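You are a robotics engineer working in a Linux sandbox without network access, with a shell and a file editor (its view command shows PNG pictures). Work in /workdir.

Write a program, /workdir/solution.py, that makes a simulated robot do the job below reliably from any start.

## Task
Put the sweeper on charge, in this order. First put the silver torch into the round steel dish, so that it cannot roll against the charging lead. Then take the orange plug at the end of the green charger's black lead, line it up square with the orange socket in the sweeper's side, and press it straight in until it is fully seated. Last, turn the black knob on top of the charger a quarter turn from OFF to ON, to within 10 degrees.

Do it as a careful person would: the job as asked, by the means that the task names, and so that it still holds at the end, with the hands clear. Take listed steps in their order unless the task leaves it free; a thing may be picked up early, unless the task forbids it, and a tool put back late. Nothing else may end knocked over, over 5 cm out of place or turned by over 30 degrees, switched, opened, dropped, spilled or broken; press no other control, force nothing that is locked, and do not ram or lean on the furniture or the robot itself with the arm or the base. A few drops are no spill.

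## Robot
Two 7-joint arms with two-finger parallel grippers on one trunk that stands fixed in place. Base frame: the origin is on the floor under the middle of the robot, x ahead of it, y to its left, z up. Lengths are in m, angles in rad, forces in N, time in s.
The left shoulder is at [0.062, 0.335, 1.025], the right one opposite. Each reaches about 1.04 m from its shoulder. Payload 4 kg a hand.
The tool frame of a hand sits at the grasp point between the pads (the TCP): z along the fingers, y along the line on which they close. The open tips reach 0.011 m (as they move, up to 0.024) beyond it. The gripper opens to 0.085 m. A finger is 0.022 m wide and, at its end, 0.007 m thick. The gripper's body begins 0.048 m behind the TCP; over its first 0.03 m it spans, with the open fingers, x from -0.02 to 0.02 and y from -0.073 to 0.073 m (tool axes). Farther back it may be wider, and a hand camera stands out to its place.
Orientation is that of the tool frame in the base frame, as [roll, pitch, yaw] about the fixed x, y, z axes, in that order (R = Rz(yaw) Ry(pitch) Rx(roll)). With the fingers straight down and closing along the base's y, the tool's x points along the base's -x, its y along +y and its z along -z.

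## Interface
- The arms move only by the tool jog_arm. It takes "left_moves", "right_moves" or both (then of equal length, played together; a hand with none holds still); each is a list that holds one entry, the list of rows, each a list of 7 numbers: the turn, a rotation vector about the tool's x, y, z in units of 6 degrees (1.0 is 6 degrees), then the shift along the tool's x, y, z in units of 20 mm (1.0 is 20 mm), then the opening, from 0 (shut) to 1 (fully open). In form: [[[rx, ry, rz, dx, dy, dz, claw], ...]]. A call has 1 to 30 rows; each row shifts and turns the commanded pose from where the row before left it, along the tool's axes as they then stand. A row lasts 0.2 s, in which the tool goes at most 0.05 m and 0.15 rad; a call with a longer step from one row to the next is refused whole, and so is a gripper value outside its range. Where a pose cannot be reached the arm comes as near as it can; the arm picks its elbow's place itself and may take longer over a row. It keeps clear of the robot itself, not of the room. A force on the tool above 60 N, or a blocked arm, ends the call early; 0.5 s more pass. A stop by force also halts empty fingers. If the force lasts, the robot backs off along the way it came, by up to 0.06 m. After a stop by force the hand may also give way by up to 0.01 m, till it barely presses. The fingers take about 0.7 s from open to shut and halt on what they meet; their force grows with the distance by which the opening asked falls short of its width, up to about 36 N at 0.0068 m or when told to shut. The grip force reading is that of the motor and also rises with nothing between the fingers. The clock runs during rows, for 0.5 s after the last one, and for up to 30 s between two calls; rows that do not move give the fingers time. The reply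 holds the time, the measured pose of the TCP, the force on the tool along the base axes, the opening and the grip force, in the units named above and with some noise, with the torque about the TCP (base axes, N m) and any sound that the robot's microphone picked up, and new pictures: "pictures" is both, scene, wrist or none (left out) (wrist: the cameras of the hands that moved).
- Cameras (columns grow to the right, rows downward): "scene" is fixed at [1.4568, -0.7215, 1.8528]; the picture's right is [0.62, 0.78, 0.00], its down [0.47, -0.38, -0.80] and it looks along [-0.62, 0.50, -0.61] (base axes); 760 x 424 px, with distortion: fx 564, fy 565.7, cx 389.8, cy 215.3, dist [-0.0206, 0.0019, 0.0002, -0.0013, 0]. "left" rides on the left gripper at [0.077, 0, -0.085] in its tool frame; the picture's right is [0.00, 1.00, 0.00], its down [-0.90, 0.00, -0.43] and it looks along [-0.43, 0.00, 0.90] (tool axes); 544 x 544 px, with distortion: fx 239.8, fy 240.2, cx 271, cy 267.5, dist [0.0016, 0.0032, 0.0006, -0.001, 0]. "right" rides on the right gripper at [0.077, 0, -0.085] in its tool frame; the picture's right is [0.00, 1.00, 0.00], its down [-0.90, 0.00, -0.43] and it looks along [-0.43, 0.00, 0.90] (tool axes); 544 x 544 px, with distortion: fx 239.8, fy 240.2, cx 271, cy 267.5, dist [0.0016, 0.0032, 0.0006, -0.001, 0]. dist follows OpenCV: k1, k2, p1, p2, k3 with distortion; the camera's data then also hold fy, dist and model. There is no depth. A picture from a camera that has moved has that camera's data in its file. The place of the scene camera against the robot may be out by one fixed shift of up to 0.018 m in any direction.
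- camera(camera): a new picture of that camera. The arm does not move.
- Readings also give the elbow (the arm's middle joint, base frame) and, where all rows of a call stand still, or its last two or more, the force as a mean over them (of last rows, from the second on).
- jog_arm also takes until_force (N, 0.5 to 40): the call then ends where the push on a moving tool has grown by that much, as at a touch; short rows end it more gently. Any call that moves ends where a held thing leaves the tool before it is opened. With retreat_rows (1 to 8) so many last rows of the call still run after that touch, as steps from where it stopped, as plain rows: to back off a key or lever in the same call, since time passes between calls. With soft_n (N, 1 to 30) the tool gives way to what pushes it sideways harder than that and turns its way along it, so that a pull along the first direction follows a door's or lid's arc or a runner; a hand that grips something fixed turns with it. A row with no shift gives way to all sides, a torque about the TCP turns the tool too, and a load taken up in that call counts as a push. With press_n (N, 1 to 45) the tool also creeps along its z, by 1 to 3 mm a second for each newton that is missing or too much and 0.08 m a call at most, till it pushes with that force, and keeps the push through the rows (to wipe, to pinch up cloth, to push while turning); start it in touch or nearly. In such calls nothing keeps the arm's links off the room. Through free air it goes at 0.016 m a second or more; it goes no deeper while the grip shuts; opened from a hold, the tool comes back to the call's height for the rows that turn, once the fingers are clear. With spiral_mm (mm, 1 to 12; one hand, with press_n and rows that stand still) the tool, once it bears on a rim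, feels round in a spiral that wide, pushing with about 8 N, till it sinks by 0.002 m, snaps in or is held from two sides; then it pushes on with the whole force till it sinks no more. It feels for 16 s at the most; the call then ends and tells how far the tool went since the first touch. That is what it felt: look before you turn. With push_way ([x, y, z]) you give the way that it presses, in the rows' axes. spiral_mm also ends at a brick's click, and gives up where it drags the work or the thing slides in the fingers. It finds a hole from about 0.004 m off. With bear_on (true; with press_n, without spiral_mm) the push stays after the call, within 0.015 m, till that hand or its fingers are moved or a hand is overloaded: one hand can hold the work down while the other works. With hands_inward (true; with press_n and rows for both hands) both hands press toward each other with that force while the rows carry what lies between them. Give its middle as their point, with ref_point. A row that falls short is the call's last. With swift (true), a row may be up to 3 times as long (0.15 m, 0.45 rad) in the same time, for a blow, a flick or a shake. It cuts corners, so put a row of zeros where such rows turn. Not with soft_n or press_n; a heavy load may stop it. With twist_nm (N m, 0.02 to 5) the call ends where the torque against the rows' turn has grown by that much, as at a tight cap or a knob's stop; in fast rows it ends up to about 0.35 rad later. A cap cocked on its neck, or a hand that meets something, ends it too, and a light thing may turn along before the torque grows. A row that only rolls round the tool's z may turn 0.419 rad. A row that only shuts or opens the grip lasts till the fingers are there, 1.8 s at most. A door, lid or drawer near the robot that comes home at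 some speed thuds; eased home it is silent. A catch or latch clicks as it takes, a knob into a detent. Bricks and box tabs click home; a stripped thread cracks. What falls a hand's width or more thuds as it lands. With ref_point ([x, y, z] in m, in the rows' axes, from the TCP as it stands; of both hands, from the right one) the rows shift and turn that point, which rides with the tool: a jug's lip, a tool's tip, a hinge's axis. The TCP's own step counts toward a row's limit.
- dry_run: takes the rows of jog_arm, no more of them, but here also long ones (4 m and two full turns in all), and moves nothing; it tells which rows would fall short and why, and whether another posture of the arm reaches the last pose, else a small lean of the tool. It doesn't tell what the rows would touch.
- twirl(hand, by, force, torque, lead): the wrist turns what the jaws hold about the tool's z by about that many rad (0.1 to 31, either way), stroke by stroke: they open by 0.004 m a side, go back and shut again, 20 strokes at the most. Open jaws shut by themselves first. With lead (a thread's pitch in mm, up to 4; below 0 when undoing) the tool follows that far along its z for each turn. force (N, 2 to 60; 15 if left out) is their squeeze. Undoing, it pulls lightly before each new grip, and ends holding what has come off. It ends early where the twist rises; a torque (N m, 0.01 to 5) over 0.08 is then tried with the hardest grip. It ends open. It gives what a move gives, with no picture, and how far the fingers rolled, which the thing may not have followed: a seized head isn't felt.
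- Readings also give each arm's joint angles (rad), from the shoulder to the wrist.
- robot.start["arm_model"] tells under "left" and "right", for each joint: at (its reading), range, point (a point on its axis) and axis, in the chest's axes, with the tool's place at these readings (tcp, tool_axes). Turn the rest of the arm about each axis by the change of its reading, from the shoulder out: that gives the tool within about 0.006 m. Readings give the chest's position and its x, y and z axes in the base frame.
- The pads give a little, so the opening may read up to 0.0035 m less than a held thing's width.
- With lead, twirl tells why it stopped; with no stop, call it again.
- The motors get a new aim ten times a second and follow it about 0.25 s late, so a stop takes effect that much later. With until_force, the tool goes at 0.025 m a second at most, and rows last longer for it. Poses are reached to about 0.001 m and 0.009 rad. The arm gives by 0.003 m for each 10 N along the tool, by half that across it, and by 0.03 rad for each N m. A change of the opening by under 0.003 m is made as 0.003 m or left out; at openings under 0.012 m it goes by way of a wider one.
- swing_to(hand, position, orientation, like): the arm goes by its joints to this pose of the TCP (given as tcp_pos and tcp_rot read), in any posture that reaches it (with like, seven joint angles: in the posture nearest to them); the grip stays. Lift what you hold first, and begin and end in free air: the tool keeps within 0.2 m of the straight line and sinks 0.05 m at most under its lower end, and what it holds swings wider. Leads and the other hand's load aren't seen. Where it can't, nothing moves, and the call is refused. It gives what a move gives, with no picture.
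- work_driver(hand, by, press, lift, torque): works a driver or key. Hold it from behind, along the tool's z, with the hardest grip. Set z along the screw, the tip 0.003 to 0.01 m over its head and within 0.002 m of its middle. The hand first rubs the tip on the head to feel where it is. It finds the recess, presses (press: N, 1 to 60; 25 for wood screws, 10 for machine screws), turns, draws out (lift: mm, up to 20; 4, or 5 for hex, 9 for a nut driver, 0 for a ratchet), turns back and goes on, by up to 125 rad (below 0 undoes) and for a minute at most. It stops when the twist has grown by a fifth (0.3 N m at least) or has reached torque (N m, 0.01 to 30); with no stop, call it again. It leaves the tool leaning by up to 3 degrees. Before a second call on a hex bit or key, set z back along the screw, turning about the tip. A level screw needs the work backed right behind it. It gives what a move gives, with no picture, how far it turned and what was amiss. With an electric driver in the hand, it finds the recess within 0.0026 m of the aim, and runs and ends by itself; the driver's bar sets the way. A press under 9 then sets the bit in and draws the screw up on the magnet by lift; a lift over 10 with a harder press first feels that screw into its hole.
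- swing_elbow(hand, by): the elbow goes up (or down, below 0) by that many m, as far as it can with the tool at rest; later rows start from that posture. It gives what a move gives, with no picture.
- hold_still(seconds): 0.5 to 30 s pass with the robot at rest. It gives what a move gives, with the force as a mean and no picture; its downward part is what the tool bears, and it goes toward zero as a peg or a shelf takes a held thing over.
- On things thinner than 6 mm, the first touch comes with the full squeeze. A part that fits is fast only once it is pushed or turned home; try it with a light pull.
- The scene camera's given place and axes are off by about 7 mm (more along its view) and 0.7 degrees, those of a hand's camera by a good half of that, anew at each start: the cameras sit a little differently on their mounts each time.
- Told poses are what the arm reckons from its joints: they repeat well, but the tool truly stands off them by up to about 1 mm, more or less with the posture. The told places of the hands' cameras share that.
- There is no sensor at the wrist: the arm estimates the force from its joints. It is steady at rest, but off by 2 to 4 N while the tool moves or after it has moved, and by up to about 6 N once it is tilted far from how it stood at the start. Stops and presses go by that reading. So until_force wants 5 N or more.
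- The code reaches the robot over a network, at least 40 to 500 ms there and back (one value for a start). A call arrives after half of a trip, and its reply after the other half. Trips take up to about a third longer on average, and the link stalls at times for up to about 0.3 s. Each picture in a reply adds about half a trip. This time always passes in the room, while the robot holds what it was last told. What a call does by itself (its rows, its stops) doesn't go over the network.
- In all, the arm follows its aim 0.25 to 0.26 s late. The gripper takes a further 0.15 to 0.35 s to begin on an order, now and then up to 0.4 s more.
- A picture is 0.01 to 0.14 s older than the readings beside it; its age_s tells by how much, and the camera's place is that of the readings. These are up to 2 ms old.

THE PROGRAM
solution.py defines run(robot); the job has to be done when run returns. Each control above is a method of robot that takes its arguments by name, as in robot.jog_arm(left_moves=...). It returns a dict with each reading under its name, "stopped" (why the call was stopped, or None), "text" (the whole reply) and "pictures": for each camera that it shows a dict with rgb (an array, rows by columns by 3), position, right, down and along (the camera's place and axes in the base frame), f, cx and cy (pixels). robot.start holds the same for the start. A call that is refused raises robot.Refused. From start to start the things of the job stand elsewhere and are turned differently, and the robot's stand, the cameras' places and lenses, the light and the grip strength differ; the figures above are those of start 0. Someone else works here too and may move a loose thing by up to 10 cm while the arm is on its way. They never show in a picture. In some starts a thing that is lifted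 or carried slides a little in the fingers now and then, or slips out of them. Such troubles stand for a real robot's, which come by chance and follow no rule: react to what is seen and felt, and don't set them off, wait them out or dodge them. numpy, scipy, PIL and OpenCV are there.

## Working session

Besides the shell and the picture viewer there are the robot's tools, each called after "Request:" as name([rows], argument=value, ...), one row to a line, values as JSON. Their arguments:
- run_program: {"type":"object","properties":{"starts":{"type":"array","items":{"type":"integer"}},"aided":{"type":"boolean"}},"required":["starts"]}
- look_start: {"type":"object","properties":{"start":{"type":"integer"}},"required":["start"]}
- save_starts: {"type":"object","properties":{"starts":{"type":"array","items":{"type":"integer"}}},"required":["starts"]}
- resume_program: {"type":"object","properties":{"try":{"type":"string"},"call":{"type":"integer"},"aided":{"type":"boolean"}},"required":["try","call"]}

Start 0 reads:
time: 0.0
left_tcp_pos: [0.3461, 0.1475, 1.246]
left_tcp_rot: [3.142, 0.0, -3.14]
left_wrist_force: [0.0, 0.0, 0.0]
left_moment: [0.0, 0.0, 0.0]
left_width: 0.0851
left_grip_force: 0.0
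left_joint angles: [0.438, 0.113, -0.152, 1.093, 0.019, 1.936, 2.557]
left_elbow: [0.105, 0.3149, 1.443]
right_tcp_pos: [0.3313, -0.1775, 1.2457]
right_tcp_rot: [3.141, -0.002, -3.142]
right_wrist_force: [0.0, 0.0, 0.0]
right_moment: [0.0, 0.0, 0.0]
right_width: 0.0851
right_grip_force: 0.0
right_joint angles: [0.515, 0.04, 0.009, 1.173, 0.0, 1.93, 2.635]
right_elbow: [0.0771, -0.326, 1.4451]
chest position: [-0.0, 0.0, 1.0247]
chest axes: [[1.0, 0.0, 0.0], [0.0, 1.0, 0.0], [0.0, 0.0, 1.0]]
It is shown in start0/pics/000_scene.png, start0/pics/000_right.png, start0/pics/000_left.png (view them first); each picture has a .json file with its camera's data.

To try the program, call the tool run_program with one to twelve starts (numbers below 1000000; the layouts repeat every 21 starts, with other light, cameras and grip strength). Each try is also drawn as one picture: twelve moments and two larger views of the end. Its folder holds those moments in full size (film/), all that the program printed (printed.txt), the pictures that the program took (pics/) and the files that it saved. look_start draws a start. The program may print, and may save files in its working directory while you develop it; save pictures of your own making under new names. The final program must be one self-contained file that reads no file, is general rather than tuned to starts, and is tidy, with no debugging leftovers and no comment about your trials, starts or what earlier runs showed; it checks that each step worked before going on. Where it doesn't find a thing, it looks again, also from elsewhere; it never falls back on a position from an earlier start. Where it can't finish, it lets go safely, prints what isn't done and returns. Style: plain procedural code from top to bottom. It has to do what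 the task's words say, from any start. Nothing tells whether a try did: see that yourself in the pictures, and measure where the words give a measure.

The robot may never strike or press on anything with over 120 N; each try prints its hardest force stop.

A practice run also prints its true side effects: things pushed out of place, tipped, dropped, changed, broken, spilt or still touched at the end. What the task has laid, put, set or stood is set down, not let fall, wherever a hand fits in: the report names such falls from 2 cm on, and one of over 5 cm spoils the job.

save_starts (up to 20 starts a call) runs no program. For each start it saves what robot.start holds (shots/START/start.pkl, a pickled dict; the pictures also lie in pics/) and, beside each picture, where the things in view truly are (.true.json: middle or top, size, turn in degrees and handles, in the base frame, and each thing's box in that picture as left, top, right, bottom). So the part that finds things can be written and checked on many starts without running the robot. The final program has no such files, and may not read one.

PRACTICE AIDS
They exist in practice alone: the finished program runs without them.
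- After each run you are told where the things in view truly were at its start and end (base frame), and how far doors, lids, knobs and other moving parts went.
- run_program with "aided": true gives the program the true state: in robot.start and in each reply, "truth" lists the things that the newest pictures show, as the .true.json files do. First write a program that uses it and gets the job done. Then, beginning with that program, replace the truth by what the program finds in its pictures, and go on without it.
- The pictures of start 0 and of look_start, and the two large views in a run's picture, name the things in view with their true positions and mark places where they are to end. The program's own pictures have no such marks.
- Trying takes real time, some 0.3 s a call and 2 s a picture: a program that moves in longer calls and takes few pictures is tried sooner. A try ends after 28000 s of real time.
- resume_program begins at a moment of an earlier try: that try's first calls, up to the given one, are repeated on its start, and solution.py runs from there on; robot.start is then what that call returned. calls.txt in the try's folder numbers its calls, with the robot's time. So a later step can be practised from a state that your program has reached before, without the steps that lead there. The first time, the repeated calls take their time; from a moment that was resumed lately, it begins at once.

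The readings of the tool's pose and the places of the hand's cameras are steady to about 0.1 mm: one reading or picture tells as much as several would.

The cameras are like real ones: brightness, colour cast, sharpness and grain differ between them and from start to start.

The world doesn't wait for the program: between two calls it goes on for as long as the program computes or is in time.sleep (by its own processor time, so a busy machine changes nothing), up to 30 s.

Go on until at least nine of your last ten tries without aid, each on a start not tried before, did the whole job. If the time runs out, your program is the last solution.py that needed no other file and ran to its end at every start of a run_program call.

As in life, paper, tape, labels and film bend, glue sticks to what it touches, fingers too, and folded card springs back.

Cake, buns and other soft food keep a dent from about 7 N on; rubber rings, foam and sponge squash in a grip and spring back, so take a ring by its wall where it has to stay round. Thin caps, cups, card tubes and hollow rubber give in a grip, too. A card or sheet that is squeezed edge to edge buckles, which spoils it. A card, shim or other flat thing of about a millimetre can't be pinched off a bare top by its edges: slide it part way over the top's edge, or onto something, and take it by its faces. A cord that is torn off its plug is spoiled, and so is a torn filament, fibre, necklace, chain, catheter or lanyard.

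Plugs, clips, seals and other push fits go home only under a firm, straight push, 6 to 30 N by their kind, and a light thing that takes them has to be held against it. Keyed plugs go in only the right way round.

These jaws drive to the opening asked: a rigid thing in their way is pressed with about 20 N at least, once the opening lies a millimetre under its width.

```bash
cd /workdir; ls -laR . | head -50; cat start0/pics/*.json; nproc; python3 -c "import cv2, scipy, numpy; print(cv2.__version__, scipy.__version__, numpy.__version__)"
```

```text
.:
total 16
drwxr-xr-x  4 agent agent 4096 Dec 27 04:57 .
drwxr-xr-x 22 root  root  4096 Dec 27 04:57 ..
drwxr-xr-x  2 agent agent 4096 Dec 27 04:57 pics
drwxr-xr-x  3 agent agent 4096 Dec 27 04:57 start0

./pics:
total 8
drwxr-xr-x 2 agent agent 4096 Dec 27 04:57 .
drwxr-xr-x 4 agent agent 4096 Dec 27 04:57 ..

./start0:
total 12
drwxr-xr-x 3 agent agent 4096 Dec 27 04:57 .
drwxr-xr-x 4 agent agent 4096 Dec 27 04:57 ..
drwxr-xr-x 2 agent agent 4096 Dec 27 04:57 pics

./start0/pics:
total 1212
drwxr-xr-x 2 agent agent   4096 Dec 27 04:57 .
drwxr-xr-x 3 agent agent   4096 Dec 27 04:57 ..
-rw-r--r-- 1 agent agent    270 Jan  1  1970 000_left.json
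-rw-r--r-- 1 agent agent 439564 Jan  1  1970 000_left.png
-rw-r--r-- 1 agent agent    274 Jan  1  1970 000_right.json
-rw-r--r-- 1 agent agent 334097 Jan  1  1970 000_right.png
-rw-r--r-- 1 agent agent    276 Jan  1  1970 000_scene.json
-rw-r--r-- 1 agent agent 440954 Jan  1  1970 000_scene.png
{"position": [0.2697, 0.1478, 1.3296], "right": [-0.0005, 1.0, -0.0], "down": [0.9027, 0.0004, 0.4302], "along": [0.4302, 0.0002, -0.9027], "f": 239.8, "cx": 271.0, "cy": 267.5, "fy": 240.2, "dist": [0.0016, 0.0032, 0.0006, -0.001, 0], "model": "radial", "age_s": 0.027}{"position": [0.2549, -0.177, 1.3312], "right": [0.0003, 1.0, -0.0001], "down": [0.9035, -0.0003, 0.4286], "along": [0.4286, -0.0002, -0.9035], "f": 239.8, "cx": 271.0, "cy": 267.5, "fy": 240.2, "dist": [0.0016, 0.0032, 0.0006, -0.001, 0], "model": "radial", "age_s": 0.018}{"position": [1.4568, -0.7215, 1.8528], "right": [0.6223, 0.7828, 0.0], "down": [0.474, -0.3768, -0.7958], "along": [-0.6229, 0.4952, -0.6055], "f": 564.0, "cx": 389.8, "cy": 215.3, "fy": 565.7, "dist": [-0.0206, 0.0019, 0.0002, -0.0013, 0], "model": "radial", "age_s": 0.112}2
4.12.0 1.16.1 2.3.5
```

View /workdir/start0/pics/000_scene.png

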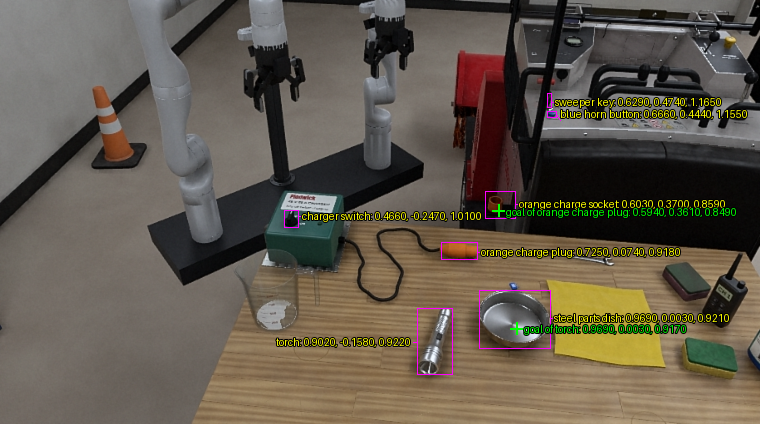

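View /workdir/start0/pics/000_left.png

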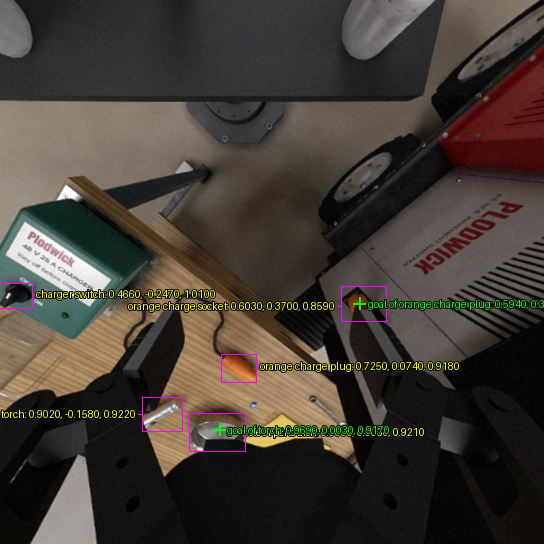

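View /workdir/start0/pics/000_right.png

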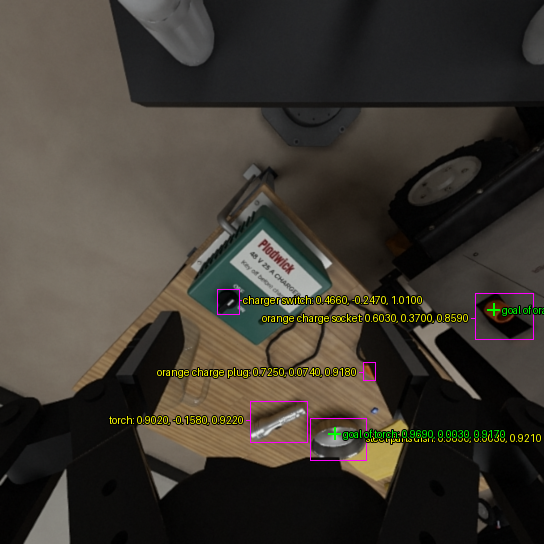

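Request:
save_starts(starts=[0,1,2,3,4,5,6,7,8,9,10,11,12,13,14,15,16,17,18,19])

```text
shots/0: start.pkl, pics/000_scene.true.json, pics/000_right.true.json, pics/000_left.true.json
shots/1: start.pkl, pics/000_scene.true.json, pics/000_right.true.json, pics/000_left.true.json
shots/2: start.pkl, pics/000_scene.true.json, pics/000_right.true.json, pics/000_left.true.json
shots/3: start.pkl, pics/000_scene.true.json, pics/000_right.true.json, pics/000_left.true.json
shots/4: start.pkl, pics/000_scene.true.json, pics/000_right.true.json, pics/000_left.true.json
shots/5: start.pkl, pics/000_scene.true.json, pics/000_right.true.json, pics/000_left.true.json
shots/6: start.pkl, pics/000_scene.true.json, pics/000_right.true.json, pics/000_left.true.json
shots/7: start.pkl, pics/000_scene.true.json, pics/000_right.true.json, pics/000_left.true.json
shots/8: start.pkl, pics/000_scene.true.json, pics/000_right.true.json, pics/000_left.true.json
shots/9: start.pkl, pics/000_scene.true.json, pics/000_right.true.json, pics/000_left.true.json
shots/10: start.pkl, pics/000_scene.true.json, pics/000_right.true.json, pics/000_left.true.json
shots/11: start.pkl, pics/000_scene.true.json, pics/000_right.true.json, pics/000_left.true.json
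shots/12: start.pkl, pics/000_scene.true.json, pics/000_right.true.json, pics/000_left.true.json
shots/13: start.pkl, pics/000_scene.true.json, pics/000_right.true.json, pics/000_left.true.json
shots/14: start.pkl, pics/000_scene.true.json, pics/000_right.true.json, pics/000_left.true.json
shots/15: start.pkl, pics/000_scene.true.json, pics/000_right.true.json, pics/000_left.true.json
shots/16: start.pkl, pics/000_scene.true.json, pics/000_right.true.json, pics/000_left.true.json
shots/17: start.pkl, pics/000_scene.true.json, pics/000_right.true.json, pics/000_left.true.json
shots/18: start.pkl, pics/000_scene.true.json, pics/000_right.true.json, pics/000_left.true.json
shots/19: start.pkl, pics/000_scene.true.json, pics/000_right.true.json, pics/000_left.true.json
```

Request:
save_starts(starts=[20,21,22,23,24,25,26,27,28,29,30,31,32,33,34,35,36,37,38,39])

```text
shots/20: start.pkl, pics/000_scene.true.json, pics/000_right.true.json, pics/000_left.true.json
shots/21: start.pkl, pics/000_scene.true.json, pics/000_right.true.json, pics/000_left.true.json
shots/22: start.pkl, pics/000_scene.true.json, pics/000_right.true.json, pics/000_left.true.json
shots/23: start.pkl, pics/000_scene.true.json, pics/000_right.true.json, pics/000_left.true.json
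shots/24: start.pkl, pics/000_scene.true.json, pics/000_right.true.json, pics/000_left.true.json
shots/25: start.pkl, pics/000_scene.true.json, pics/000_right.true.json, pics/000_left.true.json
shots/26: start.pkl, pics/000_scene.true.json, pics/000_right.true.json, pics/000_left.true.json
shots/27: start.pkl, pics/000_scene.true.json, pics/000_right.true.json, pics/000_left.true.json
shots/28: start.pkl, pics/000_scene.true.json, pics/000_right.true.json, pics/000_left.true.json
shots/29: start.pkl, pics/000_scene.true.json, pics/000_right.true.json, pics/000_left.true.json
shots/30: start.pkl, pics/000_scene.true.json, pics/000_right.true.json, pics/000_left.true.json
shots/31: start.pkl, pics/000_scene.true.json, pics/000_right.true.json, pics/000_left.true.json
shots/32: start.pkl, pics/000_scene.true.json, pics/000_right.true.json, pics/000_left.true.json
shots/33: start.pkl, pics/000_scene.true.json, pics/000_right.true.json, pics/000_left.true.json
shots/34: start.pkl, pics/000_scene.true.json, pics/000_right.true.json, pics/000_left.true.json
shots/35: start.pkl, pics/000_scene.true.json, pics/000_right.true.json, pics/000_left.true.json
shots/36: start.pkl, pics/000_scene.true.json, pics/000_right.true.json, pics/000_left.true.json
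shots/37: start.pkl, pics/000_scene.true.json, pics/000_right.true.json, pics/000_left.true.json
shots/38: start.pkl, pics/000_scene.true.json, pics/000_right.true.json, pics/000_left.true.json
shots/39: start.pkl, pics/000_scene.true.json, pics/000_right.true.json, pics/000_left.true.json
```

```bash
cd /workdir; ls shots/0 shots/0/pics; cat shots/0/pics/000_scene.true.json; echo; python3 -c "
import pickle
s=pickle.load(open('shots/0/start.pkl','rb'))
for k,v in s.items():
    if k=='pictures':
        for c,p in v.items(): print(c,{a:(b if a!='rgb' else b.shape) for a,b in p.items()})
    else: print(k,repr(v))
"
```

```text
shots/0:
pics
start.pkl

shots/0/pics:
000_left.json
000_left.png
000_left.true.json
000_right.json
000_right.png
000_right.true.json
000_scene.json
000_scene.png
000_scene.true.json
{"time_s": 0.0, "things": [{"name": "torch", "centre": [0.902, -0.158, 0.922], "size": [0.167, 0.044, 0.044], "yaw": -56.0, "tilt": 0, "foot_top_z": [0.9, 0.944], "handles": [[0.888, -0.139, 0.918]], "box": [417, 308, 452, 374]}, {"name": "steel parts dish", "centre": [0.969, 0.003, 0.921], "size": [0.15, 0.146, 0.042], "yaw": -49.0, "tilt": 0, "foot_top_z": [0.9, 0.942], "box": [479, 290, 550, 348]}, {"name": "orange charge plug", "centre": [0.725, 0.074, 0.918], "size": [0.037, 0.037, 0.09], "yaw": -45.0, "tilt": 90, "foot_top_z": [0.899, 0.938], "box": [441, 242, 477, 259]}, {"name": "orange charge socket", "centre": [0.603, 0.37, 0.859], "size": [0.052, 0.078, 0.062], "yaw": -45.0, "tilt": 0, "foot_top_z": [0.828, 0.89], "box": [485, 191, 515, 218]}, {"name": "charger switch", "centre": [0.466, -0.247, 1.01], "handles": [[0.467, -0.247, 1.016]], "moves": "turns", "axis": [0.0, 0.0, -1.0], "pivot": [0.467, -0.247, 1.0], "now": 0.0, "shut_open": [0.0, 90.0], "box":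 [284, 210, 298, 227]}, {"name": "sweeper key", "centre": [0.629, 0.474, 1.165], "size": [0.026, 0.006, 0.05], "yaw": -45.0, "tilt": 0, "foot_top_z": [1.14, 1.19], "box": [547, 93, 551, 107]}, {"name": "blue horn button", "centre": [0.666, 0.444, 1.155], "handles": [[0.666, 0.445, 1.162]], "moves": "slides", "axis": [0.06, -0.06, -1.0], "now": -0.0, "shut_open": [0.0, 0.004], "box": [547, 111, 556, 117]}]}
stopped None
text 'time: 0.0\nleft_tcp_pos: [0.3461, 0.1475, 1.246]\nleft_tcp_rot: [3.142, 0.0, -3.14]\nleft_wrist_force: [0.0, 0.0, 0.0]\nleft_moment: [0.0, 0.0, 0.0]\nleft_width: 0.0851\nleft_grip_force: 0.0\nleft_joint angles: [0.438, 0.113, -0.152, 1.093, 0.019, 1.936, 2.557]\nleft_elbow: [0.105, 0.3149, 1.443]\nright_tcp_pos: [0.3313, -0.1775, 1.2457]\nright_tcp_rot: [3.141, -0.002, -3.142]\nright_wrist_force: [0.0, 0.0, 0.0]\nright_moment: [0.0, 0.0, 0.0]\nright_width: 0.0851\nright_grip_force: 0.0\nright_joint angles: [0.515, 0.04, 0.009, 1.173, 0.0, 1.93, 2.635]\nright_elbow: [0.0771, -0.326, 1.4451]\nchest position: [-0.0, 0.0, 1.0247]\nchest axes: [[1.0, 0.0, 0.0], [0.0, 1.0, 0.0], [0.0, 0.0, 1.0]]'
time 0.0
left_tcp_pos [0.3461, 0.1475, 1.246]
left_tcp_rot [3.142, 0.0, -3.14]
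left_wrist_force [0.0, 0.0, 0.0]
left_moment [0.0, 0.0, 0.0]
left_width 0.0851
left_grip_force 0.0
left_joint angles [0.438, 0.113, -0.152, 1.093, 0.019, 1.936, 2.557]
left_elbow [0.105, 0.3149, 1.443]
right_tcp_pos [0.3313, -0.1775, 1.2457]
right_tcp_rot [3.141, -0.002, -3.142]
right_wrist_force [0.0, 0.0, 0.0]
right_moment [0.0, 0.0, 0.0]
right_width 0.0851
right_grip_force 0.0
right_joint angles [0.515, 0.04, 0.009, 1.173, 0.0, 1.93, 2.635]
right_elbow [0.0771, -0.326, 1.4451]
chest position [-0.0, 0.0, 1.0247]
chest axes [[1.0, 0.0, 0.0], [0.0, 1.0, 0.0], [0.0, 0.0, 1.0]]
scene {'position': array([ 1.4568, -0.7215,  1.8528]), 'right': array([0.6223, 0.7828, 0.    ]), 'down': array([ 0.474 , -0.3768, -0.7958]), 'along': array([-0.6229,  0.4952, -0.6055]), 'f': 564.0, 'cx': 389.8, 'cy': 215.3, 'fy': 565.7, 'dist': array([-0.0206,  0.0019,  0.0002, -0.0013,  0.    ]), 'model': 'radial', 'age_s': 0.112, 'rgb': (424, 760, 3)}
right {'position': array([ 0.2549, -0.177 ,  1.3312]), 'right': array([ 3.e-04,  1.e+00, -1.e-04]), 'down': array([ 9.035e-01, -3.000e-04,  4.286e-01]), 'along': array([ 4.286e-01, -2.000e-04, -9.035e-01]), 'f': 239.8, 'cx': 271.0, 'cy': 267.5, 'fy': 240.2, 'dist': array([ 0.0016,  0.0032,  0.0006, -0.001 ,  0.    ]), 'model': 'radial', 'age_s': 0.018, 'rgb': (544, 544, 3)}
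left {'position': array([0.2697, 0.1478, 1.3296]), 'right': array([-5.e-04,  1.e+00, -0.e+00]), 'down': array([9.027e-01, 4.000e-04, 4.302e-01]), 'along': array([ 4.302e-01,  2.000e-04, -9.027e-01]), 'f': 239.8, 'cx': 271.0, 'cy': 267.5, 'fy': 240.2, 'dist': array([ 0.0016,  0.0032,  0.0006, -0.001 ,  0.    ]), 'model': 'radial', 'age_s': 0.027, 'rgb': (544, 544, 3)}
arm_model {'left': {'at': [0.43878, 0.11397, -0.15202, 1.09223, 0.01868, 1.93609, 2.55743], 'range': [[-3.05433, 3.05433], [-2.19911, 2.19911], [-3.05433, 3.05433], [0.03491, 2.53073], [-3.05433, 3.05433], [-2.04204, 2.04204], [-3.05433, 3.05433]], 'point': [[0.06, 0.33, -0.1284], [0.0623, 0.3349, 0.0], [0.0867, 0.3305, 0.209], [0.1048, 0.315, 0.4181], [0.2637, 0.2025, 0.4928], [0.3461, 0.1479, 0.5307], [0.3461, 0.1477, 0.3633]], 'axis': [[0.0, 0.0, -1.0], [0.4249, 0.9052, 0.0], [0.1029, -0.0483, 0.9935], [0.5562, 0.8308, -0.0172], [0.7794, -0.5144, 0.3578], [0.5507, 0.8347, 0.0003], [0.0007, -0.0001, -1.0]], 'slides': [False, False, False, False, False, False, False], 'tcp': [0.3462, 0.1477, 0.2212], 'tool_axes': [[-1.0, -0.001, -0.0007], [-0.001, 1.0, -0.0001], [0.0007, -0.0001, -1.0]]}, 'right': {'at': [0.51452, 0.03979, 0.00838, 1.17286, -0.0007, 1.92981, 2.63527], 'range': [[-3.05433, 3.05433], [-2.19911, 2.19911], [-3.05433, 3.05433], [0.03491, 2.53073], [-3.05433, 3.05433], [-2.04204, 2.04204], [-3.05433, 3.05433]], 'point': [[0.06, -0.33, -0.1284], [0.0626, -0.3347, 0.0], [0.0731, -0.3361, 0.2102], [0.0773, -0.3264, 0.4204], [0.2449, -0.2262, 0.4935], [0.3316, -0.1779, 0.5306], [0.3314, -0.1778, 0.3631]], 'axis': [[0.0, 0.0, 1.0], [-0.4921, 0.8706, 0.0], [-0.0347, -0.0196, -0.9992], [-0.4848, 0.8746, -0.0003], [-0.8191, -0.4541, -0.3505], [-0.485, 0.8745, 0.0002], [0.001, 0.0003, 1.0]], 'slides': [False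, False, False, False, False, False, False], 'tcp': [0.3312, -0.1778, 0.2211], 'tool_axes': [[-1.0, -0.0001, 0.001], [-0.0001, 1.0, -0.0003], [-0.001, -0.0003, -1.0]]}}
```

```bash
cd /workdir; mkdir -p dev; cat > dev/mont.py <<'E'
import sys, cv2, numpy as np
def mont(ims, cols, out):
    h=max(i.shape[0] for i in ims); w=max(i.shape[1] for i in ims)
    rows=(len(ims)+cols-1)//cols
    M=np.zeros((rows*h,cols*w,3),np.uint8)
    for k,i in enumerate(ims):
        M[(k//cols)*h:(k//cols)*h+i.shape[0],(k%cols)*w:(k%cols)*w+i.shape[1]]=i
    cv2.imwrite(out,M)
if __name__=='__main__':
    out=sys.argv[1]; cols=int(sys.argv[2])
    ims=[]
    for f in sys.argv[3:]:
        i=cv2.imread(f); cv2.putText(i,f[-32:],(5,15),0,0.5,(0,255,255),1); ims.append(i)
    mont(ims,cols,out)
E
python3 dev/mont.py dev/m1.png 2 shots/{1,2,3,4,5,6}/pics/000_scene.png
python3 dev/mont.py dev/m2.png 2 shots/{7,8,9,10,11,12}/pics/000_scene.png
python3 dev/mont.py dev/m3.png 2 shots/{13,14,15,16,17,18,19,20}/pics/000_scene.png
```

```text
(no output)
```

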